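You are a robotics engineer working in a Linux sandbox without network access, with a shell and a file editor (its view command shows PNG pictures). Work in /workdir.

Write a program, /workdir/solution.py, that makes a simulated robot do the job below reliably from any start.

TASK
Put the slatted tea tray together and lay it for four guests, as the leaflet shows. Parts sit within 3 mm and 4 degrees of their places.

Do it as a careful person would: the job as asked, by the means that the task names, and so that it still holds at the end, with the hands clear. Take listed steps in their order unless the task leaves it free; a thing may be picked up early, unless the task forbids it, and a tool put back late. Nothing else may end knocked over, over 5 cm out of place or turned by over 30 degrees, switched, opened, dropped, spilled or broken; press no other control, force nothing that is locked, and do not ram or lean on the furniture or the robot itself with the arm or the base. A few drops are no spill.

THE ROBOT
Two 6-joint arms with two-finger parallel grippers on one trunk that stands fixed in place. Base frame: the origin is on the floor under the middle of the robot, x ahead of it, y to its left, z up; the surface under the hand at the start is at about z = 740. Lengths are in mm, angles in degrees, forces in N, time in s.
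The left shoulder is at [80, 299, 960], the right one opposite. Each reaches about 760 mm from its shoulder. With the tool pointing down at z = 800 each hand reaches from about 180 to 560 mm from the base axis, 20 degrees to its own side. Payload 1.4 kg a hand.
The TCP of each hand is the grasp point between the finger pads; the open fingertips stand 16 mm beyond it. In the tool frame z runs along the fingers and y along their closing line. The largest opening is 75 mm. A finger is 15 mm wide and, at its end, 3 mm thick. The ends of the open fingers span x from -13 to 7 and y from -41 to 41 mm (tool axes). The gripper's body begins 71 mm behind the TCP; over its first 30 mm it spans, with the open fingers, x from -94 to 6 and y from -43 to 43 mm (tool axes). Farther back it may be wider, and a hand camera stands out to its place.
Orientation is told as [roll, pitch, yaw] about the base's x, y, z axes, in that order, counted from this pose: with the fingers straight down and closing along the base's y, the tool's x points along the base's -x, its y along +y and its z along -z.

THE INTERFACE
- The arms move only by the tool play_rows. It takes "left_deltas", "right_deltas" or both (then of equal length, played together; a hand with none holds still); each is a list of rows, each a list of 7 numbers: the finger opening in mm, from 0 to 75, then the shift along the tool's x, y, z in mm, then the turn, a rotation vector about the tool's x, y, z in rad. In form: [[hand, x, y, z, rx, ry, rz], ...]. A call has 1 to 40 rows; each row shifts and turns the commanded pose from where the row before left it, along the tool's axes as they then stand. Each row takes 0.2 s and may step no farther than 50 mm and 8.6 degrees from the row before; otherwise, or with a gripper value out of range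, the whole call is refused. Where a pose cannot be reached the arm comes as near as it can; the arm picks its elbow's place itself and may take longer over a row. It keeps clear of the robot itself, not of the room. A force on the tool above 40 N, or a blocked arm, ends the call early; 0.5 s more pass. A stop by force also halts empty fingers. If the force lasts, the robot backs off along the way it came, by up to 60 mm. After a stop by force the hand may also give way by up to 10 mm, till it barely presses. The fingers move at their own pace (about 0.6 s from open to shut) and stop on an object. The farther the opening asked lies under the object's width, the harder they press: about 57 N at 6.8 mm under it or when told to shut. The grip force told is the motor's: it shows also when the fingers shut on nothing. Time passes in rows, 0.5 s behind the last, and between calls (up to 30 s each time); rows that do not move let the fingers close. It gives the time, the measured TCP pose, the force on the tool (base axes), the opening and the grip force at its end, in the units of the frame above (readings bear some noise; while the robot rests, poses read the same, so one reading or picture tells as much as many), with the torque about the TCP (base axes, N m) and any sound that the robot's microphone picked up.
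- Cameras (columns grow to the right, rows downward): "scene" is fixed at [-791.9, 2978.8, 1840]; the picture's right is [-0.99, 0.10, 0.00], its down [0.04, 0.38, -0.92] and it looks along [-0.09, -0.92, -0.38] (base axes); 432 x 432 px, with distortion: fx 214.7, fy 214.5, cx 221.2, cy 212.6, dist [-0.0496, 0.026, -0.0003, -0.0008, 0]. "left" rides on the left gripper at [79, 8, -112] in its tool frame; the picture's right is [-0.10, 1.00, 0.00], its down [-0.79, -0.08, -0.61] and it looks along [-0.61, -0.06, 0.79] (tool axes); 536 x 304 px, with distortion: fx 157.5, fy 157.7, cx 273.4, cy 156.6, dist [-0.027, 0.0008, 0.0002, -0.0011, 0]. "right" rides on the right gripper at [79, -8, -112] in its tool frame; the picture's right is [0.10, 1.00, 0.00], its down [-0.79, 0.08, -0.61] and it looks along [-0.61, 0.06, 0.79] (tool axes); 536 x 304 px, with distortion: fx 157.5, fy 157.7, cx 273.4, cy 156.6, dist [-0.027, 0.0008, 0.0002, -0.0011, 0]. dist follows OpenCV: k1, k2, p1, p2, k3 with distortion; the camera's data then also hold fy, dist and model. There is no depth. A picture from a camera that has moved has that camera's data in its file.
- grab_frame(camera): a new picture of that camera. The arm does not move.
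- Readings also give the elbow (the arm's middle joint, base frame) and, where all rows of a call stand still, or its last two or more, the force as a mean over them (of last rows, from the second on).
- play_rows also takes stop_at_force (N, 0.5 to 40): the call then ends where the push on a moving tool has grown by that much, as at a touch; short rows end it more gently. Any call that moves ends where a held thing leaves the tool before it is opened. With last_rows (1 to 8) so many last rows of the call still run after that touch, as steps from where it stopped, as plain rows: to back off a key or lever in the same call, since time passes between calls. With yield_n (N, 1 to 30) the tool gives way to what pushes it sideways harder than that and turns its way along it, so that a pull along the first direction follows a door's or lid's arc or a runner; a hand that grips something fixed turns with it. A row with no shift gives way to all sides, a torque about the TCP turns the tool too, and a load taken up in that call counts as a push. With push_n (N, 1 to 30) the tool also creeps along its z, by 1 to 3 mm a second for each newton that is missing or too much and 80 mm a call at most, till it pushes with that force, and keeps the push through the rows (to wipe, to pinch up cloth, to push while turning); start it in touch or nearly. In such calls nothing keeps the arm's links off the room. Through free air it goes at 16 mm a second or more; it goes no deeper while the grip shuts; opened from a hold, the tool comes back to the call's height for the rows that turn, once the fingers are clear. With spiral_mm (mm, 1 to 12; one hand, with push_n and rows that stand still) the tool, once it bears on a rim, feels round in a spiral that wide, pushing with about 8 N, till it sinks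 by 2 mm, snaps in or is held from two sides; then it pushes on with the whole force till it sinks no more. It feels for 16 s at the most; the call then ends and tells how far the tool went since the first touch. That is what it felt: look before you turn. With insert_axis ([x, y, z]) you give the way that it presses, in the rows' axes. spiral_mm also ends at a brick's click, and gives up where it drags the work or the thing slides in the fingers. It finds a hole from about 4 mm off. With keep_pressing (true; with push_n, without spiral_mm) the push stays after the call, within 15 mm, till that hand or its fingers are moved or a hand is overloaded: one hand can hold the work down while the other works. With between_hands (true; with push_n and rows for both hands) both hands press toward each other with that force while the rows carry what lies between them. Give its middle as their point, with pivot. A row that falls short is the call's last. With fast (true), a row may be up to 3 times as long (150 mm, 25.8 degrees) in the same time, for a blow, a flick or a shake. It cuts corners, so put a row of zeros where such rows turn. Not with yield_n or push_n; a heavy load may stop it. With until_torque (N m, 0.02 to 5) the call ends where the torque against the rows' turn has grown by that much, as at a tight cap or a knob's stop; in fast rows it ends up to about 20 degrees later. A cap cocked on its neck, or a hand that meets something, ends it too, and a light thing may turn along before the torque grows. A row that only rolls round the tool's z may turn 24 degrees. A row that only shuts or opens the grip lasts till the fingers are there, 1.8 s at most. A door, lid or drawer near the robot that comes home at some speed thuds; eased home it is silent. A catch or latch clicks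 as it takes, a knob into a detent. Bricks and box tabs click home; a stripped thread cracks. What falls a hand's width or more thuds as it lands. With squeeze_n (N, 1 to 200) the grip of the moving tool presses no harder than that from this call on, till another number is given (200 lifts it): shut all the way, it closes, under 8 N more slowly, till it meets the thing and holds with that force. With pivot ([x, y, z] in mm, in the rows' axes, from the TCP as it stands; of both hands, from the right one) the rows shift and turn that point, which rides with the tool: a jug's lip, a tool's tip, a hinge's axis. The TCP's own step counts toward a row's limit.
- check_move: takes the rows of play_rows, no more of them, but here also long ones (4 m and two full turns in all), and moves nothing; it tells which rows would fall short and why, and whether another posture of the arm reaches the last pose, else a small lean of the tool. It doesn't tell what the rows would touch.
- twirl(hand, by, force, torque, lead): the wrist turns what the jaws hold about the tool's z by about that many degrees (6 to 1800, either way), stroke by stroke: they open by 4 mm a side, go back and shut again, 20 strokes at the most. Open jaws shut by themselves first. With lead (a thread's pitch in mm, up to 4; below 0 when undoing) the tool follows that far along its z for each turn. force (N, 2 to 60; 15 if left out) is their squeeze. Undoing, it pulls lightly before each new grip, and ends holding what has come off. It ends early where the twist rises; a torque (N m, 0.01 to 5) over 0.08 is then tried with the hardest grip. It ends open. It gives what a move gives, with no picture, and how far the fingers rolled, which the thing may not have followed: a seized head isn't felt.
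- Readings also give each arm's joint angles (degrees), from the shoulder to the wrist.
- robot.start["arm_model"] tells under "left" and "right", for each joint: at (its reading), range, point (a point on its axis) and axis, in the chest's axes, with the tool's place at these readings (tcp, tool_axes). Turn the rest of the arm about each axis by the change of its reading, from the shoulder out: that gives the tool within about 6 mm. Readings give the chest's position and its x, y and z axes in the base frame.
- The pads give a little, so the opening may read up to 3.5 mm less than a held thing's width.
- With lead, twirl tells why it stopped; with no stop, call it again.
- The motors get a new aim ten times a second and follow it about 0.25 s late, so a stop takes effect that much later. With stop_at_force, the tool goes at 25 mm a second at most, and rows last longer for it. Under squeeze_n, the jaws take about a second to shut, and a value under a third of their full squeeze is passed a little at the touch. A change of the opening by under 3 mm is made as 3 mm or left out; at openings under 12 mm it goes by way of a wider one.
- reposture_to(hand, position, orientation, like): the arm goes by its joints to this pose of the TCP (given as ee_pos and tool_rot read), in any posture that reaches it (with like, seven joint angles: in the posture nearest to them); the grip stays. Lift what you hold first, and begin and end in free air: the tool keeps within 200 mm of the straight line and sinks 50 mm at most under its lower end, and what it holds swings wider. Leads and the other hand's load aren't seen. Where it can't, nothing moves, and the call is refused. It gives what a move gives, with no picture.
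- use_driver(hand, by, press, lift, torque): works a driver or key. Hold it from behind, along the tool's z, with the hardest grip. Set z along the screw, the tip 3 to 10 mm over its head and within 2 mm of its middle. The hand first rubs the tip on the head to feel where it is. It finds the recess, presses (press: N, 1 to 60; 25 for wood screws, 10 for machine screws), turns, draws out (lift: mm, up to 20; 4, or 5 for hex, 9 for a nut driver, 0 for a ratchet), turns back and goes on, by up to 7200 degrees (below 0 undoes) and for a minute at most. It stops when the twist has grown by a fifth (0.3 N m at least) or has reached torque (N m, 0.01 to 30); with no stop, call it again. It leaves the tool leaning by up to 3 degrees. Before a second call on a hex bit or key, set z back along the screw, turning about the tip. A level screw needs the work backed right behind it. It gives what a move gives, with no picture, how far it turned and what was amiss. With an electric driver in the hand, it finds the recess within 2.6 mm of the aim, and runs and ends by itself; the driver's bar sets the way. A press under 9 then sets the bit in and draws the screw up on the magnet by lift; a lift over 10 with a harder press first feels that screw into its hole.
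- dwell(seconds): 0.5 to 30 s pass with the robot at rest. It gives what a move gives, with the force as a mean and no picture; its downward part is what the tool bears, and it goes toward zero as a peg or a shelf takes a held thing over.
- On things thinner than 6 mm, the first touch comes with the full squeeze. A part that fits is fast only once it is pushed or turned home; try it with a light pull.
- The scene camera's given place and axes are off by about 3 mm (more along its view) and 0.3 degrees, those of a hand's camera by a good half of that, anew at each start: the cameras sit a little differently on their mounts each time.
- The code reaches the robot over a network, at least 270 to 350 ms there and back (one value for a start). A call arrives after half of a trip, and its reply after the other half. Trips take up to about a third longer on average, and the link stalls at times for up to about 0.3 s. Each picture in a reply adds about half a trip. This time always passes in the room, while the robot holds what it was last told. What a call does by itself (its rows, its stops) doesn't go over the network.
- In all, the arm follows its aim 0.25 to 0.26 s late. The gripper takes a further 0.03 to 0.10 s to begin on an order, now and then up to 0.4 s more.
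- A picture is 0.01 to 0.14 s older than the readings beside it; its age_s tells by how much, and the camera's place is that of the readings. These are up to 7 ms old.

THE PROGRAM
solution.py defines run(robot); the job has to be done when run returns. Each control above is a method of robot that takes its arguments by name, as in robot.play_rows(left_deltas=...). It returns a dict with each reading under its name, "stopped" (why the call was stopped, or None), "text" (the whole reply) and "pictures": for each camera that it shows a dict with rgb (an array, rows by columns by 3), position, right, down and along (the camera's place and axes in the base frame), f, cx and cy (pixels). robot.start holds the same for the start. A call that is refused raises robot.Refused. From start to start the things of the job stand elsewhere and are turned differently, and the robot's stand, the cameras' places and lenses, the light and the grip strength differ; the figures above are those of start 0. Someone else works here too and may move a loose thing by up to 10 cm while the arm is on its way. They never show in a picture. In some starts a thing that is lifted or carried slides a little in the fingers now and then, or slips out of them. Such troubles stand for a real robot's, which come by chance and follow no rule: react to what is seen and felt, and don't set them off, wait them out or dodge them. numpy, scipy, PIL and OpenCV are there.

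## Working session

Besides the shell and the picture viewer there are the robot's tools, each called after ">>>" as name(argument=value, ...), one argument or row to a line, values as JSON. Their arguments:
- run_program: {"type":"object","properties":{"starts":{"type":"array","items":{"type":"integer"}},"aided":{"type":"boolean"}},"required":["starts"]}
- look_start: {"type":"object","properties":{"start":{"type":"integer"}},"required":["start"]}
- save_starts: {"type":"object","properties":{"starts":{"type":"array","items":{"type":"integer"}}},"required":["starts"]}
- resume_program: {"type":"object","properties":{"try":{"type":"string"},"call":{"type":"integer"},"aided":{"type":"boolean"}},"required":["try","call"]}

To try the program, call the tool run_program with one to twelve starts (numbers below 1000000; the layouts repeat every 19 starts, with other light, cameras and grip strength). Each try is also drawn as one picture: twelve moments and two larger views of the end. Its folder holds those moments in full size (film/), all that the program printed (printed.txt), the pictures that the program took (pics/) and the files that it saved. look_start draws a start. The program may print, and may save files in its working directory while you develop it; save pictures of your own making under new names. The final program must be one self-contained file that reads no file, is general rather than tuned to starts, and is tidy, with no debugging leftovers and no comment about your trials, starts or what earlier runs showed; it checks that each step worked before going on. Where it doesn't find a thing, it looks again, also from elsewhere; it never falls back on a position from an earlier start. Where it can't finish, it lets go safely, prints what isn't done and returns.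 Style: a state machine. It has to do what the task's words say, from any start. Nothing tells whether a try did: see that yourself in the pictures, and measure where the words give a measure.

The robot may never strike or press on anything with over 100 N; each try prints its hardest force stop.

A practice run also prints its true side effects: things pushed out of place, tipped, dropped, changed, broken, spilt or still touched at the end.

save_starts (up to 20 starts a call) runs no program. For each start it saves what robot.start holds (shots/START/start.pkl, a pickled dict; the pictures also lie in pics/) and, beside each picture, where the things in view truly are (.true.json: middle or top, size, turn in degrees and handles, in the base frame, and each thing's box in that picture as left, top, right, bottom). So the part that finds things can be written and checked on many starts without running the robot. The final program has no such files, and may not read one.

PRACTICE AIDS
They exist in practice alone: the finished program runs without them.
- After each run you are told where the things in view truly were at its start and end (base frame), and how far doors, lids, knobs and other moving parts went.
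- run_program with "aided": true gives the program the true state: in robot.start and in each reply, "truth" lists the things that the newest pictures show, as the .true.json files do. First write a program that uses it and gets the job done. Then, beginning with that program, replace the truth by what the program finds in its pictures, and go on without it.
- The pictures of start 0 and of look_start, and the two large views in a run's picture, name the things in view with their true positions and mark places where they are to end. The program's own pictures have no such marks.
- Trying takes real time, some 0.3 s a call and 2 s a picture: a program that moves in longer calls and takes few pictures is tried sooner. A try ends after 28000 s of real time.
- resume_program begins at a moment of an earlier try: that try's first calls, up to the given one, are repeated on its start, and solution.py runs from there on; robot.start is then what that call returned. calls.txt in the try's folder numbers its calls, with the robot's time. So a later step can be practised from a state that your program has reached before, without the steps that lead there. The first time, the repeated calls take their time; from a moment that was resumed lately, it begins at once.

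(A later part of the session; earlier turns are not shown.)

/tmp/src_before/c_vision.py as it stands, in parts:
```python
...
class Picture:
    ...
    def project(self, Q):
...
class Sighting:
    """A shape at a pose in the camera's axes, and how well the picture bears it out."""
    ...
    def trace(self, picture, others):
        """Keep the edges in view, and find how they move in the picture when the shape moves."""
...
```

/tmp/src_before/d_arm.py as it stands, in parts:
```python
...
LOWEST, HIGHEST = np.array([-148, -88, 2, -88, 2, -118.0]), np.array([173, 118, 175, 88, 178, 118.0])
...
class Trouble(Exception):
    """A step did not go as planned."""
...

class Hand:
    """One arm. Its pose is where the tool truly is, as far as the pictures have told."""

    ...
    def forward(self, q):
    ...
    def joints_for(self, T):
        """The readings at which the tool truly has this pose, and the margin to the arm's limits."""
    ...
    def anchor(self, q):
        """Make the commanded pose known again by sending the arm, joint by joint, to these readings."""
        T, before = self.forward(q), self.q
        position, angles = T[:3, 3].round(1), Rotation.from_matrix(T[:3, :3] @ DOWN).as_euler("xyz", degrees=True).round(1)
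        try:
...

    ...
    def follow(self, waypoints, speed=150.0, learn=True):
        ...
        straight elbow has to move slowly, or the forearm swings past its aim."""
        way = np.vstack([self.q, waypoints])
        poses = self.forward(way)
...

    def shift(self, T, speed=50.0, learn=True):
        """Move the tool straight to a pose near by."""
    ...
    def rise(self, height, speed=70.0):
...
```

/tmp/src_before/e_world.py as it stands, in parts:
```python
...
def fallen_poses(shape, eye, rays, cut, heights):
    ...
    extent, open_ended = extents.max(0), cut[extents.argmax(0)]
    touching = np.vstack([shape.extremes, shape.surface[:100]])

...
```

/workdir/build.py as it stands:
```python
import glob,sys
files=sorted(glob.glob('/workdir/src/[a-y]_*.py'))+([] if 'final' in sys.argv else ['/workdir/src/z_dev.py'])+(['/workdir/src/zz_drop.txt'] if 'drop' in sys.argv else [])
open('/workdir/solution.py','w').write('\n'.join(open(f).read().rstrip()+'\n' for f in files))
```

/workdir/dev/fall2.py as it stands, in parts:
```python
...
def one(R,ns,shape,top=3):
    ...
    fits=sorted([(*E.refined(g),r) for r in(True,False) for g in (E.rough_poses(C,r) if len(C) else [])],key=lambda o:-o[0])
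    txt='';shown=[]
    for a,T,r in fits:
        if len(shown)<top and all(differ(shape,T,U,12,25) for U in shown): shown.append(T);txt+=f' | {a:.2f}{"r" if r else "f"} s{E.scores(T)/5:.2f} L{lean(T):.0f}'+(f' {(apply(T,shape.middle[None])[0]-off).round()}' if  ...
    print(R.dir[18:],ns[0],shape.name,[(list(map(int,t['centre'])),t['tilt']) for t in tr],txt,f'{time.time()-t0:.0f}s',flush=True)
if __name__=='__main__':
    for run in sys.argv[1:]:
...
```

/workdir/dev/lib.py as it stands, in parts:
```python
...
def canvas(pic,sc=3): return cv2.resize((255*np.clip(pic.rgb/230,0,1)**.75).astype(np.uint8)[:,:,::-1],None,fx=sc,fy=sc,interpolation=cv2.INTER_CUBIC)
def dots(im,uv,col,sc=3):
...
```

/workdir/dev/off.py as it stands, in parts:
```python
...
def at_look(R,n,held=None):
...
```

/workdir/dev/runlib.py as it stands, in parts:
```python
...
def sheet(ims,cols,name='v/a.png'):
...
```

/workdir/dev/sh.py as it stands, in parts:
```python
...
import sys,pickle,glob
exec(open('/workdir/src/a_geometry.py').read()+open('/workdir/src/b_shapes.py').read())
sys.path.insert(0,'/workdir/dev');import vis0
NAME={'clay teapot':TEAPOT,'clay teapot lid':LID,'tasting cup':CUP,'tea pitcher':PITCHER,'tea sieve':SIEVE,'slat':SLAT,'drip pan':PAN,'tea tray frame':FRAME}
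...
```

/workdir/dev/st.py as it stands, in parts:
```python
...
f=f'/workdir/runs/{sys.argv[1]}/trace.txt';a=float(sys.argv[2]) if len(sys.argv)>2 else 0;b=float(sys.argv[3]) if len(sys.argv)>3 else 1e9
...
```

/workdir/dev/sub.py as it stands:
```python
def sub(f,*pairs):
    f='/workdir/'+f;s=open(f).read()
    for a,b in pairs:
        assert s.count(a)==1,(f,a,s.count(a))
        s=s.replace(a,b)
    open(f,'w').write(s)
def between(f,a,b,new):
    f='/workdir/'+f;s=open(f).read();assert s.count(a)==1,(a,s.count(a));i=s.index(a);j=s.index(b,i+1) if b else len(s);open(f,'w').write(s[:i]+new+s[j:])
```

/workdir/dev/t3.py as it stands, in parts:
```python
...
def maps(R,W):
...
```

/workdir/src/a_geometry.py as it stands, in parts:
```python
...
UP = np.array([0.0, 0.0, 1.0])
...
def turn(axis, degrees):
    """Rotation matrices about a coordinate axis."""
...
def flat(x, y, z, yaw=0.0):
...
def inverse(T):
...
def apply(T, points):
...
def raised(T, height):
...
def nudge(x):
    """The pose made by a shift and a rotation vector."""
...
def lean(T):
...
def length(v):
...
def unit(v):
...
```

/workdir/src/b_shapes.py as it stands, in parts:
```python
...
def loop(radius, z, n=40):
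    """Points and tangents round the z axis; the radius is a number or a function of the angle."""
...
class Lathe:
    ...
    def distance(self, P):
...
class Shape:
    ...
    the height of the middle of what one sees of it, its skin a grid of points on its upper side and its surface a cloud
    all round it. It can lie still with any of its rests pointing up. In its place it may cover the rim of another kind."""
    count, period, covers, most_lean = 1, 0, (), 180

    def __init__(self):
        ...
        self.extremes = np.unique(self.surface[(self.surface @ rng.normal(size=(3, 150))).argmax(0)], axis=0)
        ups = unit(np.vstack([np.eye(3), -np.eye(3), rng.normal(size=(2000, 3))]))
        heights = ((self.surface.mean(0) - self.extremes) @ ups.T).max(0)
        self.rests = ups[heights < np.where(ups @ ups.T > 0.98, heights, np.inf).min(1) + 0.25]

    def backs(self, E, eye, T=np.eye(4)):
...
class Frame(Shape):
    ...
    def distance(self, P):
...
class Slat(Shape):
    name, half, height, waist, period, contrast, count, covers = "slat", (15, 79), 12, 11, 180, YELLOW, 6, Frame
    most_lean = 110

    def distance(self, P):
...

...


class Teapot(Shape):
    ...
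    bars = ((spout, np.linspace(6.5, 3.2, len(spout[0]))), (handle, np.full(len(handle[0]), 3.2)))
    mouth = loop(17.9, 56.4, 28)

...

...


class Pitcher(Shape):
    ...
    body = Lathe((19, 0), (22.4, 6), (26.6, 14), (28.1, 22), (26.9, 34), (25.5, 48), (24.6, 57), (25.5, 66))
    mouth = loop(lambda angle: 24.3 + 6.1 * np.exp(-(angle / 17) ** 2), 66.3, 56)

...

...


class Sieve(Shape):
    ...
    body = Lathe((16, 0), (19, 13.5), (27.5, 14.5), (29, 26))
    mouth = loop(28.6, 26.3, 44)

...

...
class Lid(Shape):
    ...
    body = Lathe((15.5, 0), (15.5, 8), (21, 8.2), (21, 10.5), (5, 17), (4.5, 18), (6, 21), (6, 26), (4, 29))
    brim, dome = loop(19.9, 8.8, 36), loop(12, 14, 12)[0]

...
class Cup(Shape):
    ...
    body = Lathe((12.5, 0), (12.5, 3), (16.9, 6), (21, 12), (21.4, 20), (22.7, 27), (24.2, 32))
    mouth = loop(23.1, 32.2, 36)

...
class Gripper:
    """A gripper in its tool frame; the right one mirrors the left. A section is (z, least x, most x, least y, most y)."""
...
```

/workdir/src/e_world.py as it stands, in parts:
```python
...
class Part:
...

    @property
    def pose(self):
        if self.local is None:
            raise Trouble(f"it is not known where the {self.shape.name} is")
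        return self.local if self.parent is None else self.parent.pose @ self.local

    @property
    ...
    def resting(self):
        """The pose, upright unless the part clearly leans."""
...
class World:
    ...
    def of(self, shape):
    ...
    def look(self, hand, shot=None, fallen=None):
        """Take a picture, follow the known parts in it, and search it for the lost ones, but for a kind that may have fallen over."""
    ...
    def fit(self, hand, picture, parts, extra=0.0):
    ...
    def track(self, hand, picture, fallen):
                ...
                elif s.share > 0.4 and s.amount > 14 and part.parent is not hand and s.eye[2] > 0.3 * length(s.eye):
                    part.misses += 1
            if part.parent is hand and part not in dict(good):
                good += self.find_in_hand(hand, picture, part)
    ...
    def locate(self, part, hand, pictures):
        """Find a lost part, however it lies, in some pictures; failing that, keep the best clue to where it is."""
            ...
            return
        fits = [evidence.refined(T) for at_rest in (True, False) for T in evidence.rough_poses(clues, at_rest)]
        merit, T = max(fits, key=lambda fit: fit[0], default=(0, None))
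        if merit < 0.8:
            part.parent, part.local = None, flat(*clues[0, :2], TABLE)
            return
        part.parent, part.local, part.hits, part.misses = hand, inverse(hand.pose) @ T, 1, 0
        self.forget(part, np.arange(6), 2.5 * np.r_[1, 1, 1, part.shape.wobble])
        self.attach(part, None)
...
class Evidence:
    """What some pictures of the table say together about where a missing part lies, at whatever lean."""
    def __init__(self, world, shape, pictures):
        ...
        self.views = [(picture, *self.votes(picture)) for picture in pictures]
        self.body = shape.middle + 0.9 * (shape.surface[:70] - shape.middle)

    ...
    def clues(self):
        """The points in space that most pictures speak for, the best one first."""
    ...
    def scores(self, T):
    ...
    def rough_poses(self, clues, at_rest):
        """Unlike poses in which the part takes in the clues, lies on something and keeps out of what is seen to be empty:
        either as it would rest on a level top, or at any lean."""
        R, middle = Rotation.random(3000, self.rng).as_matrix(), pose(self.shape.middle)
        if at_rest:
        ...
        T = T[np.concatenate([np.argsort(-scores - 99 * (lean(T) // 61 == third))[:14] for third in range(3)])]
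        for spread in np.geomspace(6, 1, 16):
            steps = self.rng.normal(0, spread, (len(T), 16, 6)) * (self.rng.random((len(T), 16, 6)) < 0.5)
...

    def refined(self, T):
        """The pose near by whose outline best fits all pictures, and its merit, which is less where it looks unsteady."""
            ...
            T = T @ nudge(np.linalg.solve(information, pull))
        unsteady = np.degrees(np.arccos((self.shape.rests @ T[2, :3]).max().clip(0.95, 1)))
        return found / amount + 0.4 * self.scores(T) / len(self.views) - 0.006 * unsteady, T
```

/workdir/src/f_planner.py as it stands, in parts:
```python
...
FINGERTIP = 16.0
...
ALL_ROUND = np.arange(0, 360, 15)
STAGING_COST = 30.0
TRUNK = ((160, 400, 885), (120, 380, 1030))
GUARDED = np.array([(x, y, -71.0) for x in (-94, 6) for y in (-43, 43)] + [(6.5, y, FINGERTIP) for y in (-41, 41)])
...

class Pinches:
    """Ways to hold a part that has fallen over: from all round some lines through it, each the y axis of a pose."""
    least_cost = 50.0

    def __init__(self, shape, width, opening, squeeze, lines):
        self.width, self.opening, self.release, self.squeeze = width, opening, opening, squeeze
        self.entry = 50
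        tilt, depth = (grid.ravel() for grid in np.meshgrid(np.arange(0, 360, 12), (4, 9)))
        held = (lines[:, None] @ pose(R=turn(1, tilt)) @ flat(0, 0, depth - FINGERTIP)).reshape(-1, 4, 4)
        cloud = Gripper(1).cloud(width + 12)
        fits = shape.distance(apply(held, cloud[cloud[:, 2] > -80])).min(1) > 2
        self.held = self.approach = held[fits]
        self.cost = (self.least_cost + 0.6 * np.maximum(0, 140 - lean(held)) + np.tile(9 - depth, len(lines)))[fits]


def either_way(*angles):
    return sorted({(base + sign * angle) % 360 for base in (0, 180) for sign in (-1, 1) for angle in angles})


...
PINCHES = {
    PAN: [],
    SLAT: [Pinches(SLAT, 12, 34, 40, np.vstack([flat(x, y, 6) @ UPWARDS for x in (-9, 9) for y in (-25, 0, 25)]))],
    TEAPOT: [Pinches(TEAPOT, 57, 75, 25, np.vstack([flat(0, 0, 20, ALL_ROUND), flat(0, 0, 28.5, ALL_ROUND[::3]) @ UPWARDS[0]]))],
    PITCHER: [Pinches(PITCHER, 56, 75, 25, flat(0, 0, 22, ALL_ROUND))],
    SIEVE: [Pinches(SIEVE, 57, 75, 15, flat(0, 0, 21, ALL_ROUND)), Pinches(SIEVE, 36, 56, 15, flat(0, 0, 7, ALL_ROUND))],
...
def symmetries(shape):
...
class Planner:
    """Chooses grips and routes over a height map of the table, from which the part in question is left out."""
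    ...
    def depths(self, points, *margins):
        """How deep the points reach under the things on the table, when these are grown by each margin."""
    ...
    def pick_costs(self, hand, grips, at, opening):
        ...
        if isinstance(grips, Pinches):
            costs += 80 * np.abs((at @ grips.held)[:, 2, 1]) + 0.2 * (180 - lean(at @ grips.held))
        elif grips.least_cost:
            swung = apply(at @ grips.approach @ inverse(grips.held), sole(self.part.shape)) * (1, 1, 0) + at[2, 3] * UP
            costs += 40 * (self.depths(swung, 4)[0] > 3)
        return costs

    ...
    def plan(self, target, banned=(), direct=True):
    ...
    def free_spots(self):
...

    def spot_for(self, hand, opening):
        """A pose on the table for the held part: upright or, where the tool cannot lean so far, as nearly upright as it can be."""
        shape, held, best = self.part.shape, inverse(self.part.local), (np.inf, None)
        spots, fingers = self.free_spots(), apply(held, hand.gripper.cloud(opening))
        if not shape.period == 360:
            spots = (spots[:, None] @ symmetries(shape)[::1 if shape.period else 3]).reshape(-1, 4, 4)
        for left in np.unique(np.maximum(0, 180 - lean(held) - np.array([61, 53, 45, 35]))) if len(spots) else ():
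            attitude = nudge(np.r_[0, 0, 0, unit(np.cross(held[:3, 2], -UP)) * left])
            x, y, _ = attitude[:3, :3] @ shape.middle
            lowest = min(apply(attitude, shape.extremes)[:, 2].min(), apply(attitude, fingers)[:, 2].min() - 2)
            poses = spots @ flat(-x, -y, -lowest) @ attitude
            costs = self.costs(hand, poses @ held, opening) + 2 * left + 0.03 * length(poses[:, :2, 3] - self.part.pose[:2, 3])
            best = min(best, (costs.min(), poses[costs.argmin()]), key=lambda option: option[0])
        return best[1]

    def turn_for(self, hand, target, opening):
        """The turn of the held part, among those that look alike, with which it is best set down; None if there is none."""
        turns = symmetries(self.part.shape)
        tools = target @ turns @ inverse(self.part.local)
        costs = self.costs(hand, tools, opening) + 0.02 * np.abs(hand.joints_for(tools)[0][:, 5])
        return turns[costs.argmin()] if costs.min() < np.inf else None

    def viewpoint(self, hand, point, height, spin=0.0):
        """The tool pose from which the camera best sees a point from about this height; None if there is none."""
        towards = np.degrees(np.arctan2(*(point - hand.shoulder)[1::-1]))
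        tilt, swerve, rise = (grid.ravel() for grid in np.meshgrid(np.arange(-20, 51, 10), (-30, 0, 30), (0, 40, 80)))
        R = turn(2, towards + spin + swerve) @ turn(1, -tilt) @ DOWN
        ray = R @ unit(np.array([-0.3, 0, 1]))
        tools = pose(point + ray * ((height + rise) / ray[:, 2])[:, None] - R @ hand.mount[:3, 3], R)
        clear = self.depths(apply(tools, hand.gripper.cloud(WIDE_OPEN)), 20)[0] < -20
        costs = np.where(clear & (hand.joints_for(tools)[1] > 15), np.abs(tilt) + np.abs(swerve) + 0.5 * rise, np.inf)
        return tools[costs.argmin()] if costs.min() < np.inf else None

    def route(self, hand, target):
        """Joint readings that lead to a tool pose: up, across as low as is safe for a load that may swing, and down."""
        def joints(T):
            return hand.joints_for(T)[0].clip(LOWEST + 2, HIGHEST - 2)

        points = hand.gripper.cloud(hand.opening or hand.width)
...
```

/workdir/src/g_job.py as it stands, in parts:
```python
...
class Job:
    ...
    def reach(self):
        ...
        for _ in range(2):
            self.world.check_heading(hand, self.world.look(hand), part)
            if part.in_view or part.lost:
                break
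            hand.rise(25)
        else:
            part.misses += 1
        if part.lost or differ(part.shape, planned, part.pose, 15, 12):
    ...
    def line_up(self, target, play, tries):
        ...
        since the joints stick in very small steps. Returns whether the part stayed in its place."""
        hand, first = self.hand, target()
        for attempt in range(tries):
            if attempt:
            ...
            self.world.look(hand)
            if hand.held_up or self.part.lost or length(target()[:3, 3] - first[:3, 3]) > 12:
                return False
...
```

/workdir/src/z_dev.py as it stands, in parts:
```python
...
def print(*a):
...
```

```bash
cd /workdir && cat > /tmp/e.py <<'EOF'
import sys; sys.path.insert(0,'/workdir/dev')
from sub import *
sub('src/b_shapes.py',
('''        ups = unit(np.vstack([np.eye(3), -np.eye(3), rng.normal(size=(2000, 3))]))
        heights = ((self.surface.mean(0) - self.extremes) @ ups.T).max(0)
        self.rests = ups[heights < np.where(ups @ ups.T > 0.98, heights, np.inf).min(1) + 0.25]
''',''),
('''It can lie still with any of its rests pointing up. In its place it may cover the rim of another kind."""
    count, period, covers, most_lean = 1, 0, (), 180''','''Its rests are the leans at which it lies still. In its place it may cover the rim of another kind."""
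    count, period, covers, rests, most_lean = 1, 0, (), (0,), 180'''),
('    most_lean = 110\n','    rests, most_lean = (0, 90), 110\n'),
('''    mouth = loop(17.9, 56.4, 28)''','''    mouth, rests = loop(17.9, 56.4, 28), (0, 72, 94, 110, 180)'''),
('''    mouth = loop(lambda angle: 24.3 + 6.1 * np.exp(-(angle / 17) ** 2), 66.3, 56)''','''    mouth, rests = loop(lambda angle: 24.3 + 6.1 * np.exp(-(angle / 17) ** 2), 66.3, 56), (0, 94, 180)'''),
('''    mouth = loop(28.6, 26.3, 44)''','''    mouth, rests = loop(28.6, 26.3, 44), (0, 50, 180)'''),
('''    brim, dome = loop(19.9, 8.8, 36), loop(12, 14, 12)[0]''','''    brim, dome, rests = loop(19.9, 8.8, 36), loop(12, 14, 12)[0], (0, 130)'''),
('''    mouth = loop(23.1, 32.2, 36)''','''    mouth, rests = loop(23.1, 32.2, 36), (0, 55, 80, 180)'''))
between('src/e_world.py','        R, middle = Rotation.random(3000','        for spread in np.geomspace(6, 1, 16)','''        heading, roll = self.rng.uniform(0, 360, (2, 4000))
        leans = self.rng.choice(self.shape.rests, 4000) if at_rest else self.rng.uniform(0, self.shape.most_lean, 4000)
        R, middle = turn(2, heading) @ turn(0, leans) @ turn(2, roll), pose(self.shape.middle)
        T = pose(self.rng.choice(clues, len(R)) - (R @ self.rng.choice(self.body, len(R))[..., None])[..., 0], R)
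        order = np.argsort(-self.scores(T))
        T = T[np.concatenate([order[leans[order] // 45 == band][:12] for band in range(5)])]
''')
sub('src/e_world.py',('''np.degrees(np.arccos((self.shape.rests @ T[2, :3]).max().clip(0.95, 1)))''','''min(18, *np.abs(lean(T) - self.shape.rests))'''),
("        heading, roll = self.rng","        yaw, roll = self.rng"),("turn(2, heading) @ turn(0, leans)","turn(2, yaw) @ turn(0, leans)"))
EOF
python3 /tmp/e.py && python3 build.py drop && cd dev && cat > fall.py <<'EOF'
from fall2 import *
def debug(R,ns,shape):
    W,h,pic=at_look(R,ns[-1]);maps(R,W);pics=[R.pic(n) for n in ns]
    for p,n in zip(pics,ns): p.camera=R.looks[n]['cam']
    E=Evidence(W,shape,pics);C=E.clues()
    out=sorted([(*E.refined(g),g,r) for r in(True,False) for g in E.rough_poses(C,r)],key=lambda o:-o[0])
    for a,T,g,r in out[:5]: print(f'   {a:.2f} {r} score {E.scores(T):.2f} ({E.scores(g):.2f}) {apply(T,shape.middle[None])[0]} from {apply(g,shape.middle[None])[0]} lean {lean(T):.0f} from {lean(g):.0f} z {T[:3,2]} x {T[:3,0]}')
    ims=[]
    for (p,v,d),n in zip(E.views,ns):
        im=canvas(p,3);m=cv2.resize((v>.5).astype(np.uint8),None,fx=3,fy=3,interpolation=cv2.INTER_NEAREST);cv2.drawContours(im,cv2.findContours(m,cv2.RETR_LIST,cv2.CHAIN_APPROX_NONE)[0],-1,(255,0,255),1)
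        c=p.size/2
        for a,T,g,r in out[:1]:
            s=Sighting(shape,inverse(p.camera)@T);s.trace(p,[]);dots(im,s.pixels,(0,255,0));c=p.project(apply(s.seen,shape.middle[None]))[0]
        x,y=np.clip(c-(65,55),0,p.size-(130,110)).astype(int)*3
        im=np.ascontiguousarray(im[y:y+330,x:x+390][::-1,::-1]);cv2.putText(im,str(n),(5,20),0,.7,(0,255,255),2);ims.append(im)
    return ims
if __name__=='__main__':
    ims=[]
    for a in sys.argv[1:]:
        sh,run,n=a.split(':');R=Run(run);print(a);ims+=debug(R,[k for k in R.looks if k>=int(n)][:5],globals()[sh])
    sheet(ims,5)
EOF
python3 fall.py SLAT:025_start3:242 TEAPOT:025_start5:354 TEAPOT:025_start5:364 SLAT:025_start1:139
```

```text
SLAT:025_start3:242
   1.29 True score 4.36 (4.46) [ 273.63 -159.22  746.02] from [ 275.45 -158.86  747.51] lean 1 from 0 z [-0.    0.01  1.  ] x [ 0.5  -0.87  0.01]
   1.27 True score 4.15 (4.28) [ 273.62 -159.22  746.03] from [ 280.92 -155.32  746.28] lean 1 from 0 z [-0.    0.01  1.  ] x [-0.5   0.87 -0.01]
   1.18 False score 4.54 (4.61) [ 273.26 -159.39  750.63] from [ 273.13 -159.19  752.8 ] lean 22 from 32 z [-0.18  0.33  0.93] x [ 0.46 -0.8   0.38]
   1.14 False score 4.59 (4.53) [ 273.37 -159.52  752.03] from [ 276.71 -157.71  751.26] lean 30 from 14 z [-0.24  0.44  0.87] x [ 0.44 -0.75  0.5 ]
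   0.95 True score 4.02 (4.36) [ 271.15 -157.49  760.95] from [ 273.59 -161.46  760.69] lean 63 from 90 z [-0.44  0.77  0.45] x [ 0.22 -0.4   0.89]
TEAPOT:025_start5:354
   1.17 True score 4.06 (4.22) [369.04 550.07 770.53] from [370.99 551.71 767.02] lean 113 from 110 z [-0.71 -0.59 -0.39] x [ 0.7  -0.66 -0.27]
   0.62 False score 3.97 (4.34) [371.81 550.54 768.58] from [372.48 550.81 775.91] lean 67 from 72 z [-0.47  0.79  0.39] x [ 0.45  0.59 -0.67]
   0.62 False score 4.01 (4.35) [369.77 550.66 770.84] from [369.74 550.01 778.9 ] lean 59 from 62 z [ 0.67 -0.53  0.52] x [ 0.41 -0.32 -0.86]
   0.62 True score 3.87 (4.29) [369.18 549.52 766.8 ] from [373.07 549.04 767.75] lean 159 from 180 z [-0.32 -0.14 -0.94] x [ 0.55 -0.83 -0.06]
   0.62 False score 4.01 (4.35) [372.85 552.86 767.57] from [371.83 550.22 774.1 ] lean 156 from 156 z [ 0.22  0.35 -0.91] x [ 0.59 -0.79 -0.16]
TEAPOT:025_start5:364
   0.88 True score 4.65 (4.63) [368.51 551.2  766.86] from [368.19 551.51 770.84] lean 92 from 72 z [-0.68 -0.73 -0.03] x [ 0.69 -0.63 -0.35]
   0.79 True score 4.70 (4.72) [369.14 550.65 772.16] from [368.43 551.69 770.59] lean 70 from 72 z [-0.79 -0.51  0.34] x [-0.46  0.86  0.23]
   0.78 True score 4.46 (4.70) [370.41 550.16 766.13] from [372.54 547.98 768.47] lean 172 from 180 z [-0.14 -0.04 -0.99] x [ 0.51 -0.86 -0.04]
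   0.78 True score 4.30 (4.60) [369.44 550.08 769.39] from [365.11 550.11 771.45] lean 103 from 94 z [-0.75 -0.62 -0.22] x [ 0.4  -0.7   0.59]
   0.77 True score 4.54 (4.65) [367.83 550.65 775.87] from [369.56 550.15 775.4 ] lean 72 from 72 z [ 0.74 -0.6   0.31] x [ 0.53  0.23 -0.82]
SLAT:025_start1:139
   1.13 True score 3.62 (3.35) [336.97 312.15 782.03] from [343.1  308.42 790.43] lean 9 from 0 z [-0.15  0.05  0.99] x [-0.52 -0.85 -0.03]
   1.11 True score 3.59 (3.33) [336.76 312.45 781.81] from [328.4  319.05 782.45] lean 10 from 0 z [-0.16  0.05  0.99] x [-0.52 -0.85 -0.04]
   0.89 False score 3.46 (3.98) [336.   311.77 789.15] from [337.83 312.72 783.15] lean 30 from 27 z [0.13 0.48 0.87] x [ 0.53  0.7  -0.47]
   0.89 False score 3.52 (4.05) [336.02 311.72 789.26] from [337.19 313.69 786.06] lean 30 from 34 z [0.13 0.48 0.87] x [-0.53 -0.7   0.47]
   0.82 False score 3.88 (4.13) [338.48 314.36 792.82] from [334.44 316.73 785.52] lean 107 from 100 z [-0.47 -0.83 -0.29] x [ 0.29  0.17 -0.94]
```

```bash
cd /workdir && cat > /tmp/e.py <<'EOF'
import sys; sys.path.insert(0,'/workdir/dev')
from sub import *
sub('src/e_world.py',
('shape.middle + 0.9 * (shape.surface[:70] - shape.middle)','shape.surface[:100]'),
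('''        fits = [evidence.refined(T) for at_rest in (True, False) for T in evidence.rough_poses(clues, at_rest)]
        merit, T = max(fits, key=lambda fit: fit[0], default=(0, None))
''','''        merit, T = evidence.best_pose(clues)
'''),
('''    def refined(self, T):''','''    def best_pose(self, clues):
        """The pose of most merit; a lip or a spout hardly shows in the rough poses, so it is tried all round."""
        def best(poses):
            return max(map(self.refined, poses), key=lambda fit: fit[0], default=(0, None))

        merit, T = best(self.rough_poses(clues, True) + self.rough_poses(clues, False))
        return best(T @ flat(0, 0, 0, np.arange(0, 360, 20))) if merit and self.shape.period == 360 else (merit, T)

    def refined(self, T):'''))
sub('dev/fall2.py',("    txt='';shown=[]\n","    if shape.period==360 and fits: fits=sorted(fits+[(*E.refined(g),False) for g in fits[0][1]@flat(0,0,0,np.arange(0,360,20))],key=lambda o:-o[0])\n    txt='';shown=[]\n"),("top=3","top=2"))
EOF
python3 /tmp/e.py && python3 build.py drop && cd dev && (python3 fall2.py 025_start{2,3,4,5,14} > /tmp/f1.txt 2>&1 & python3 fall2.py 025_start{16,17,1,11,13} >/tmp/f2.txt 2>&1; wait; cat /tmp/f1.txt /tmp/f2.txt | sed -E 's/start//; s/\[\(\[//; s/\)\]//'); python3 fall.py TEAPOT:025_start5:364 | cut -c1-150
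```

```text
2 509 teapot 373, 711, 768], 0  | 1.27f s0.91 L1 [380. 710. 771.] | 1.06f s0.88 L1 10s
2 575 sieve 421, 141, 753], 0  | 1.25r s0.84 L1 [416. 139. 754.] | 1.07f s0.72 L166 4s
2 692 cup 405, 519, 756], 0  | 1.26r s0.86 L0 [409. 518. 756.] | 0.92f s0.78 L140 4s
3 242 slat 286, -153, 746], 0  | 1.22r s0.71 L1 [ 283. -150.  746.] | 1.22r s0.70 L1 4s
3 975 sieve 464, -157, 753], 0  | 1.27r s0.90 L1 [ 461. -156.  753.] | 1.06r s0.75 L166 4s
3 1252 cup 552, -299, 756], 180  | 1.14r s0.70 L178 [ 545. -299.  760.] | 0.91r s0.58 L55 4s
3 1296 cup 555, -309, 756], 0  | 1.21r s0.77 L1 [ 550. -311.  754.] | 0.90f s0.81 L138 4s
4 265 slat 518, 63, 746], 180  | 1.23r s0.76 L2 [516.  65. 745.] | 1.21r s0.72 L2 4s
4 420 pitcher 375, 151, 768], 94  | 1.20f s0.81 L97 [376. 154. 770.] | 1.17r s0.84 L98 8s
4 436 pitcher 375, 151, 768], 94  | 1.13r s0.86 L94 [375. 153. 769.] | 1.13f s0.87 L94 8s
4 452 pitcher 375, 151, 768], 94  | 1.14f s0.86 L93 [375. 153. 770.] | 1.13f s0.87 L93 8s
4 468 pitcher 375, 151, 768], 94  | 1.16r s0.89 L94 [375. 153. 770.] | 1.15f s0.91 L94 8s
4 700 teapot 447, 786, 768], 0  | 1.19f s0.92 L4 [445. 783. 768.] | 1.03f s0.88 L7 9s
5 354 teapot 387, 541, 768], 110  | 1.16f s0.78 L113 [382. 543. 771.] | 0.91f s0.51 L113 11s
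5 453 teapot 419, 541, 771], 71  | 1.19f s0.89 L73 [413. 543. 772.] | 1.07r s0.72 L73 10s
5 491 teapot 417, 533, 768], 94  | 1.16r s0.94 L93 [412. 536. 768.] | 1.05f s0.66 L94 10s
14 546 sieve 387, 148, 753], 0  | 1.31f s0.97 L1 [391. 148. 754.] | 1.14r s0.80 L167 4s
14 622 lid 528, 753, 754], 0  | 1.19f s0.95 L7 [521. 756. 754.] | 0.76f s0.85 L154 4s
14 861 cup 487, 342, 756], 0  | 1.20r s0.73 L0 [487. 344. 756.] | 0.92f s0.78 L143 4s
16 190 slat 492, 241, 746], 0  | 1.26r s0.82 L1 [489. 238. 746.] | 1.25r s0.78 L1 4s
16 479 sieve 489, 49, 753], 180  | 1.02r s0.82 L165 [486.  44. 758.] | 0.90r s0.05 L2 4s
17 121 slat 378, 263, 786], 22  | 1.00f s0.72 L27 [378. 264. 790.] | 0.95f s0.64 L27 5s
17 606 cup 392, 351, 804], 0  | 1.17r s0.67 L1 [393. 352. 804.] | 0.78f s0.69 L139 5s
1 49 drip pan 337, 572, 752], 0  | 1.27r s0.82 L1 [340. 571. 754.] | 1.26f s0.78 L1 3s
1 139 slat 331, 319, 782], 10  | 0.95r s0.53 L10 [330. 318. 782.] | 0.86f s0.58 L73 5s
1 286 slat 461, 177, 746], 180  | 1.10r s0.41 L0 [457. 173. 745.] | 1.07r s0.32 L0 4s
1 436 pitcher 368, -11, 773], 0  | 1.18f s0.66 L0 [362. -13. 773.] | 1.07f s0.69 L0 9s
1 464 pitcher 371, 97, 773], 0  | 1.22r s0.75 L0 [366.  96. 773.] | 1.08r s0.76 L0 9s
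1 525 teapot 234, 740, 768], 0  | 1.23f s0.83 L1 [242. 742. 772.] | 0.97f s0.73 L1 11s
11 292 pitcher 415, -605, 773], 0  | 1.27f s0.87 L1 [ 412. -606.  773.] | 1.19f s0.86 L1 9s
11 357 teapot 426, -79, 768], 0  | 1.23f s0.91 L1 [428. -78. 768.] | 0.96r s0.90 L2 10s
11 526 lid 398, -50, 753], 129  | 1.23r s0.89 L129 [399. -50. 754.] | 0.97f s0.89 L50 4s
11 561 lid 374, -25, 754], 0  | 1.30f s0.98 L1 [376. -25. 754.] | 0.92f s0.71 L174 4s
11 707 cup 458, -256, 756], 0  | 1.26r s0.85 L1 [ 458. -257.  756.] | 0.92r s0.26 L179 4s
13 193 slat 336, -347, 778], 165), ([602, -597, 746], 0  | 0.87r s0.14 L15 [ 338. -347.  778.] | 0.75f s0.21 L31 4s
13 505 teapot 418, 105, 768], 0  | 1.28f s0.94 L1 [413. 106. 771.] | 1.04r s0.87 L1 11s
13 730 cup 286, -220, 804], 0  | 1.11r s0.57 L1 [ 286. -221.  804.] | 0.77f s0.56 L138 5s
TEAPOT:025_start5:364
   1.21 True score 4.56 (4.22) [369.16 550.07 769.63] from [368.15 550.21 767.78] lean 108 from 94 z [-0.72 -0.62 -0.31] x [ 0.69 -0.67 -0.28]
   0.86 True score 3.01 (4.25) [368.91 549.82 769.84] from [370.35 549.64 771.38] lean 94 from 72 z [-0.7  -0.71 -0.06] x [ 0.69 -0.67 -0.27]
   0.72 False score 3.96 (4.32) [367.75 550.89 769.74] from [367.92 551.21 772.79] lean 61 from 54 z [0.68 0.55 0.49] x [ 0.62 -0.07 -0.78]
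   0.70 False score 3.98 (4.49) [368.68 550.41 772.92] from [367.93 549.37 769.64] lean 78 from 82 z [-0.84 -0.51  0.21] x [-0.47  0.86  0.22]
   0.69 False score 4.34 (4.38) [369.69 549.01 769.05] from [370.46 549.62 769.25] lean 67 from 65 z [ 0.82 -0.42  0.39] x [-0.57 -0.56  0.6 ]
```

```bash
cd /workdir && cat > /tmp/e.py <<'EOF'
import sys; sys.path.insert(0,'/workdir/dev')
from sub import *
sub('src/e_world.py',
('''        part.parent, part.local, part.hits, part.misses = hand, inverse(hand.pose) @ T, 1, 0
''','''        if part.shape is not SLAT and abs(T[2, 2]) > 0.95:
            T = T @ pose(part.shape.middle) @ nudge(np.r_[0, 0, 0, np.degrees(np.cross(UP, T[2, :3]) * T[2, 2])]) @ pose(-part.shape.middle)
        part.parent, part.local, part.hits, part.misses = hand, inverse(hand.pose) @ T, 1, 0
'''),
('''                    part.misses += 1
            if part.parent is hand and''','''                    part.misses += not (part.fallen and s.inside > 0.5)
            if part.parent is hand and'''),
('''    @property
    def lost(self):''','''    @property
    def fallen(self):
        return lean(self.pose) > 45

    @property
    def lost(self):'''))
between('src/f_planner.py','class Pinches:','def either_way','''class Pinches:
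    """Ways to hold a part that has fallen over: from all round some lines through it, each the y axis of a pose. As the
    tool can lean only so far, the part still leans by `left` when it is set down."""
    least_cost = 50.0

    def __init__(self, shape, width, opening, squeeze, lines):
        self.width, self.opening, self.release, self.squeeze = width, opening, opening, squeeze
        self.entry = 50
        tilt, depth = (grid.ravel() for grid in np.meshgrid(np.arange(0, 360, 9), (4, 9)))
        held = (lines[:, None] @ pose(R=turn(1, tilt)) @ flat(0, 0, depth - FINGERTIP)).reshape(-1, 4, 4)
        cloud = Gripper(1).cloud(width + 12)
        fits = shape.distance(apply(held, cloud[cloud[:, 2] > -80])).min(1) > 2
        self.held = self.approach = held[fits]
        self.left = np.maximum(0, 180 - lean(self.held) - np.where(self.held[:, 2, 0] < 0, 53, 35))
        self.cost = self.least_cost + self.left + 60 * (self.left > TIPS_BACK) + np.tile(9 - depth, len(lines))[fits]


''')
sub('src/f_planner.py',
('STAGING_COST = 30.0\n','STAGING_COST, TIPS_BACK = 30.0, 27.0\n'),
('''            costs += 80 * np.abs((at @ grips.held)[:, 2, 1]) + 0.2 * (180 - lean(at @ grips.held))
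''','''            costs += 80 * np.abs((at @ grips.held)[:, 2, 1]) + 0.2 * (180 - lean(at @ grips.held))
            near, cloud = costs < np.inf, hand.gripper.cloud(opening - 6)
            coming = inverse(at) @ raised(at @ grips.held[near, None], np.array([8, 16, 28, 40]))
            costs[near] += 50 * (self.part.shape.distance(apply(coming, cloud[cloud[:, 2] > -45])) < 0).any((1, 2))
'''),
('''        def joints(T):
            return hand.joints_for(T)[0].clip(LOWEST + 2, HIGHEST - 2)
''','''        def joints(T):
            return within_limits(hand.joints_for(T)[0])
'''))
between('src/f_planner.py','    def spot_for(self','    def turn_for(self','''    def spot_for(self, hand, opening):
        """A pose on the table for the held part: upright, or so nearly that it tips upright; else lying as it is, but
        where it can be taken better; else as nearly upright as it can be."""
        shape, held, best = self.part.shape, inverse(self.part.local), (np.inf, None)
        spots, fingers = self.free_spots(), apply(held, hand.gripper.cloud(opening))
        if not shape.period == 360:
            spots = (spots[:, None] @ symmetries(shape)[::1 if shape.period else 3]).reshape(-1, 4, 4)
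        lefts = np.unique(np.maximum(0, 180 - lean(held) - np.array([61, 53, 45, 35])))
        attitudes, lying = [nudge(np.r_[0, 0, 0, unit(np.cross(held[:3, 2], -UP)) * left]) for left in lefts], pose(R=self.part.pose[:3, :3])
        for attitude in attitudes + [lying]:
            penalty = 100 if attitude is lying else 2 * lean(attitude) + 300 * (lean(attitude) > TIPS_BACK + 3)
            if penalty > best[0] or not len(spots):
                continue
            x, y, _ = attitude[:3, :3] @ shape.middle
            lowest = min(apply(attitude, shape.extremes)[:, 2].min(), apply(attitude, fingers)[:, 2].min() - 2)
            poses = spots @ flat(-x, -y, -lowest) @ attitude
            costs = self.costs(hand, poses @ held, opening) + penalty + 0.03 * length(poses[:, :2, 3] - self.part.pose[:2, 3])
            if attitude is lying:
                costs[costs < np.inf] += self.righting_costs(poses[costs < np.inf], lying)
            best = min(best, (costs.min(), poses[costs.argmin()]), key=lambda option: option[0])
        return best[1]

    def righting_costs(self, poses, attitude):
        """The cost of taking a part that lies at each of some poses so that it can be stood up."""
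        costs = np.full(len(poses), np.inf)
        for grips, hand in product(PINCHES[self.part.shape], self.world.hands):
            tools = attitude @ grips.held
            own = grips.cost + 80 * np.abs(tools[:, 2, 1]) + np.where((grips.left < TIPS_BACK) & (lean(tools) > 125), 0, np.inf)
            for k in np.argsort(own)[:min(5, (own < np.inf).sum())]:
                costs = np.minimum(costs, own[k] + self.costs(hand, poses @ grips.held[k], grips.opening))
        return costs

''')
sub('src/d_arm.py',
('''class Hand:
''','''def within_limits(q):
    return np.clip(q, LOWEST + 2, HIGHEST - 2)


class Hand:
'''),
('way = np.vstack([self.q, waypoints])','way = np.vstack([self.q, within_limits(waypoints)])'),
('''        T, before = self.forward(q), self.q
''','''        q, before = within_limits(q), self.q
        T = self.forward(q)
'''))
sub('src/g_job.py',
('''            if part.in_view or part.lost:
                break
            hand.rise(25)''','''            if part.in_view or part.lost or part.fallen:
                break
            hand.rise(25)'''),
('''        hand, first = self.hand, target()
''','''        hand, first, held_up = self.hand, target(), 0
'''),
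('''            if hand.held_up or self.part.lost or''','''            held_up += hand.held_up
            if held_up > 1 or self.part.lost or'''),
('''        self.world.look(hand)
        return self.choose

    def give_up''','''        self.world.look(hand)
        if part and part.local is not None and part.astray and not part.in_view:
            part.misses += 1
        return self.choose

    def give_up'''))
EOF
python3 /tmp/e.py && python3 build.py drop && cd dev && cat > t5.py <<'EOF'
from fall2 import *
for run,n,shape in (('025_start5',354,TEAPOT),('025_start5',453,TEAPOT),('025_start5',491,TEAPOT),('025_start4',420,PITCHER),('025_start16',479,SIEVE),('025_start3',1252,CUP),('025_start11',526,LID)):
    R=Run(run);ns=[k for k in R.looks if k>=n][:5];W,h,pic=at_look(R,ns[-1]);maps(R,W);pics=[R.pic(k) for k in ns]
    for p,k in zip(pics,ns): p.camera=R.looks[k]['cam']
    p=[p for p in W.of(shape) if p.lost][0];W.locate(p,h,pics);print(run,n,shape.name,p.middle,lean(p.pose),p.pose[:3,2])
    for hop in range(3):
        t0=time.time();c,h,gr,k,spot=Planner(W,p).plan(W.frame.pose@flat(-60,35,48))
        if c==np.inf: print('  no plan');break
        T=p.resting@gr.approach[k];print(f'  cost {c:.0f} {h.side} {type(gr).__name__} w{gr.width} z {T[:3,2]} y {T[:3,1]} left {gr.left[k]:.0f} {time.time()-t0:.1f}s')
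        h.q=h.joints_for(raised(T,35))[0];p.parent,p.local=h,inverse(gr.held[k]);t0=time.time();S=Planner(W,p).spot_for(h,gr.release)
        if S is None: print('  no spot');break
        T=S@gr.held[k];print(f'    spot {S[:3,3]} lean {lean(S):.0f} tool {T[:3,3]} z {T[:3,2]} y {T[:3,1]} {time.time()-t0:.1f}s')
        p.parent,p.local=None,S
        if lean(S)<46: break
EOF
python3 t5.py
```

```text
025_start5 354 teapot [369.04 550.07 770.57] 112.98944006670902 [-0.71 -0.59 -0.39]
  cost 235 left Pinches w57 z [ 0.56 -0.14 -0.81] y [-0.71 -0.59 -0.39] left 37 0.1s
    spot [391.42 631.65 756.86] lean 29 tool [393.42 639.09 785.18] z [ 0.23  0.84 -0.48] y [0.13 0.47 0.87] 0.1s
025_start5 453 teapot [399.66 549.34 772.47] 72.86484977646741 [ 0.72 -0.63  0.29]
  cost 246 left Pinches w57 z [ 0.48 -0.32 -0.82] y [-0.64 -0.77 -0.07] left 73 0.1s
    spot [284.41 662.82 762.09] lean 73 tool [295.5  652.59 773.69] z [ 0.48 -0.32 -0.82] y [-0.64 -0.77 -0.07] 0.2s
  cost 113 left Pinches w57 z [-0.43  0.42 -0.8 ] y [0.64 0.77 0.07] left 0 0.1s
    spot [275. 675. 740.] lean 0 tool [271.03 676.06 765.66] z [ 0.57 -0.15 -0.81] y [0.26 0.97 0.  ] 0.1s
025_start5 491 teapot [398.64 542.16 768.91] 92.75963809456883 [ 0.39 -0.92 -0.05]
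  cost 299 left Pinches w57 z [ 0.16 -0.53 -0.83] y [-0.92 -0.39  0.07] left 91 0.1s
    spot [327.74 627.88 769.42] lean 93 tool [314.62 637.28 774.3 ] z [-0.41  0.37 -0.83] y [0.6  0.8  0.07] 0.2s
  cost 151 left Pinches w57 z [ 0.05 -0.02 -1.  ] y [-0.8   0.6  -0.05] left 37 0.2s
    spot [335.72 631.2  756.86] lean 29 tool [335.32 638.89 785.18] z [-0.05  0.87 -0.48] y [-0.03  0.48  0.87] 0.1s
025_start4 420 pitcher [371.87 155.16 770.01] 97.10608657601149 [-0.76 -0.64 -0.12]
  cost 71 left Pinches w56 z [ 0.46  0.33 -0.83] y [ 0.64 -0.77  0.05] left 10 0.1s
    spot [390.04 162.13 742.78] lean 10 tool [388.5  161.25 768.66] z [ 0.69  0.4  -0.6 ] y [-0.5   0.87 -0.  ] 0.1s
025_start16 479 sieve [479.88  40.32 757.72] 179.29152188651807 [-0.01  0.01 -1.  ]
  cost 207 left Pinches w36 z [-0.27 -0.65 -0.71] y [-0.93  0.37  0.01] left 82 0.1s
    spot [473.85  38.56 765.22] lean 82 tool [471.55  37.24 773.41] z [ 0.69  0.4  -0.6 ] y [-0.5   0.87  0.  ] 0.2s
  cost 93 left Pinches w57 z [-0.03 -0.3  -0.95] y [-0.45  0.85 -0.26] left 19 0.1s
    spot [480.91  43.9  744.79] lean 19 tool [482.12  44.23 768.86] z [ 0.77  0.21 -0.6 ] y [-0.26  0.97 -0.  ] 0.1s
025_start3 1252 cup [ 536.55 -307.11  759.82] 179.99775255929674 [ 0. -0. -1.]
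  cost 208 right Pinches w43 z [ 0.12  0.57 -0.81] y [ 0.98 -0.21  0.  ] left 91 0.1s
    spot [ 533.69 -303.69  764.49] lean 91 tool [ 541.75 -311.75  768.41] z [ 0.56 -0.56 -0.6 ] y [ 0.71  0.71 -0.  ] 0.2s
  cost 173 right Pinches w43 z [ 0.21 -0.21 -0.96] y [ 0.71  0.71 -0.  ] left 55 0.1s
    spot [ 519.14 -359.55  764.49] lean 91 tool [ 515.65 -372.58  775.67] z [-0.08 -0.28 -0.96] y [ 0.97 -0.26 -0.  ] 0.4s
  cost 58 right Pinches w47 z [ 0.16  0.58 -0.8 ] y [ 0.97 -0.26 -0.  ] left 1 0.1s
    spot [ 515.   -345.    739.99] lean 0 tool [ 513.53 -339.53  773.11] z [ 0.21 -0.78 -0.59] y [0.97 0.26 0.  ] 0.1s
025_start11 526 lid [392.24 -48.88 753.57] 129.16615719277422 [ 0.77 -0.07 -0.63]
  cost 188 right Pinches w42 z [-0.21  0.04 -0.98] y [0.1  0.99 0.02] left 64 0.1s
    spot [382.41 -41.63 755.03] lean 64 tool [384.83 -42.27 763.19] z [ 0.77 -0.21 -0.6 ] y [ 0.26  0.97 -0.  ] 0.2s
  cost 58 right Pinches w42 z [-0.17  0.04 -0.98] y [ 0.26  0.97 -0.  ] left 1 0.1s
    spot [394.76 -44.93 743.61] lean 1 tool [389.51 -43.53 756.82] z [ 0.77 -0.21 -0.6 ] y [0.26 0.97 0.  ] 0.1s
```

```bash
cd /workdir && cat > /tmp/e.py <<'EOF'
import sys; sys.path.insert(0,'/workdir/dev')
from sub import *
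sub('src/f_planner.py',
('''np.maximum(0, 180 - lean(self.held) - np.where(self.held[:, 2, 0] < 0, 53, 35))''',
 '''np.maximum(90 * self.held[:, 2, 1] ** 2, 180 - lean(self.held) - np.where(self.held[:, 2, 0] < 0, 53, 35))'''),
('''            if penalty > best[0] or''','''            penalty += 600 * max(0, abs((attitude @ held)[2, 1]) - 0.45)
            if penalty > best[0] or'''))
EOF
python3 /tmp/e.py && python3 build.py drop && cd dev && python3 t5.py | head -16 | cut -c1-130
```

```text
025_start5 354 teapot [369.04 550.07 770.57] 112.98944006670902 [-0.71 -0.59 -0.39]
  cost 259 left Pinches w57 z [ 0.84 -0.15 -0.52] y [-0.26  0.73 -0.63] left 37 0.1s
    spot [383.79 561.47 747.44] lean 27 tool [387.37 559.4  770.21] z [ 0.61 -0.35 -0.71] y [-0.5  -0.87 -0.  ] 0.1s
025_start5 453 teapot [399.66 549.34 772.47] 72.86484977646741 [ 0.72 -0.63  0.29]
  cost 246 left Pinches w57 z [ 0.48 -0.32 -0.82] y [-0.64 -0.77 -0.07] left 73 0.1s
    spot [284.41 662.82 762.09] lean 73 tool [295.5  652.59 773.69] z [ 0.48 -0.32 -0.82] y [-0.64 -0.77 -0.07] 0.2s
  cost 113 left Pinches w57 z [-0.43  0.42 -0.8 ] y [0.64 0.77 0.07] left 0 0.1s
    spot [275. 675. 740.] lean 0 tool [271.03 676.06 765.66] z [ 0.57 -0.15 -0.81] y [0.26 0.97 0.  ] 0.1s
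025_start5 491 teapot [398.64 542.16 768.91] 92.75963809456883 [ 0.39 -0.92 -0.05]
  cost 299 left Pinches w57 z [ 0.16 -0.53 -0.83] y [-0.92 -0.39  0.07] left 91 0.1s
    spot [327.74 627.88 769.42] lean 93 tool [314.62 637.28 774.3 ] z [-0.41  0.37 -0.83] y [0.6  0.8  0.07] 0.2s
  cost 170 left Pinches w57 z [ 0.69  0.1  -0.72] y [-0.48 -0.68 -0.56] left 10 0.2s
    spot [330.05 615.   742.27] lean 10 tool [323.94 615.   769.19] z [ 0.8  0.  -0.6] y [-0.  1. -0.] 0.1s
025_start4 420 pitcher [371.87 155.16 770.01] 97.10608657601149 [-0.76 -0.64 -0.12]
  cost 71 left Pinches w56 z [ 0.46  0.33 -0.83] y [ 0.64 -0.77  0.05] left 10 0.1s
    spot [390.04 162.13 742.78] lean 10 tool [388.5  161.25 768.66] z [ 0.69  0.4  -0.6 ] y [-0.5   0.87 -0.  ] 0.1s
```

```bash
cd /workdir && cat > src/zz_drop.txt <<'EOF'
def DEV(job,rec):
    rng=np.random.default_rng(int(abs(rec.start['left_ee_pos'][0]*1000+rec.start['right_ee_pos'][1]*77))+1)
    names=['drip pan','slat 2','slat 4','slat 6','pitcher','teapot','sieve','lid','cup 1','cup 2','cup 4']
    w=np.array([.6,.6,.6,.6,3,3,1.5,1.5,1,1,1]);todo=set(rng.choice(names,3,replace=False,p=w/w.sum()));print('SUMMARY drops',sorted(map(str,todo)))
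    for hand in job.hands:
        def follow(way,*a,f=hand.follow,hand=hand,**k):
            if job._state=='carry' and job.goal.name in todo and len(way)>8:
                todo.discard(job.goal.name);share=rng.uniform(.2,.7);f(way[:int(len(way)*share)],*a,**k)
                if job.part.shape.period!=180:
                    T=raised(hand.pose,25);Ts=[T@pose(R=turn(i,a)) for i,a in((1,42),(1,-35),(0,42),(0,-42))];P=Planner(job.world,job.part)
                    Ts=[U for U in Ts if hand.joints_for(U)[1]>12 and P.depths(apply(U,hand.gripper.cloud(75)),20)[0]<-15]
                    if Ts: job._state='tilt';hand.shift(T);hand.shift(Ts[rng.integers(len(Ts))])
                print(f'   DROP {job.goal.name} share {share:.2f} from {job.part.pose[:3,3]} lean {lean(job.part.pose):.0f}')
                hand.fingers(min(75,job.grips.width+16));hand.fingers(0);raise Trouble('practice drop')
            return f(way,*a,**k)
        hand.follow=follow
EOF
python3 build.py drop; cat > dev/tr.sh <<'EOF'
#!/bin/bash
# tr.sh RUN... : only the troubled steps
cd /workdir; for r in "$@"; do echo "== $r"; python3 dev/st.py $r | tail -n +2 | grep -E '!|put_aside|search|lean [1-9][0-9]' | sed -E "s/ to \(('[a-z 0-9]*'), array[^|]*/ to \1/; s/TEXT [0-9]* //g; s/!carry: practice drop!//; s/!\['heard: thud'\]!//; s/!SUMMARY.*//; s/\['stopped in row [0-9]+ \([a-z ]*\): ([a-z ]*)[^!]*/\1/g; s/share [0-9.]* //; s/\.[0-9]+//g" | cut -c1-330; done
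EOF
chmod +x dev/tr.sh
```

```text
(no output)
```

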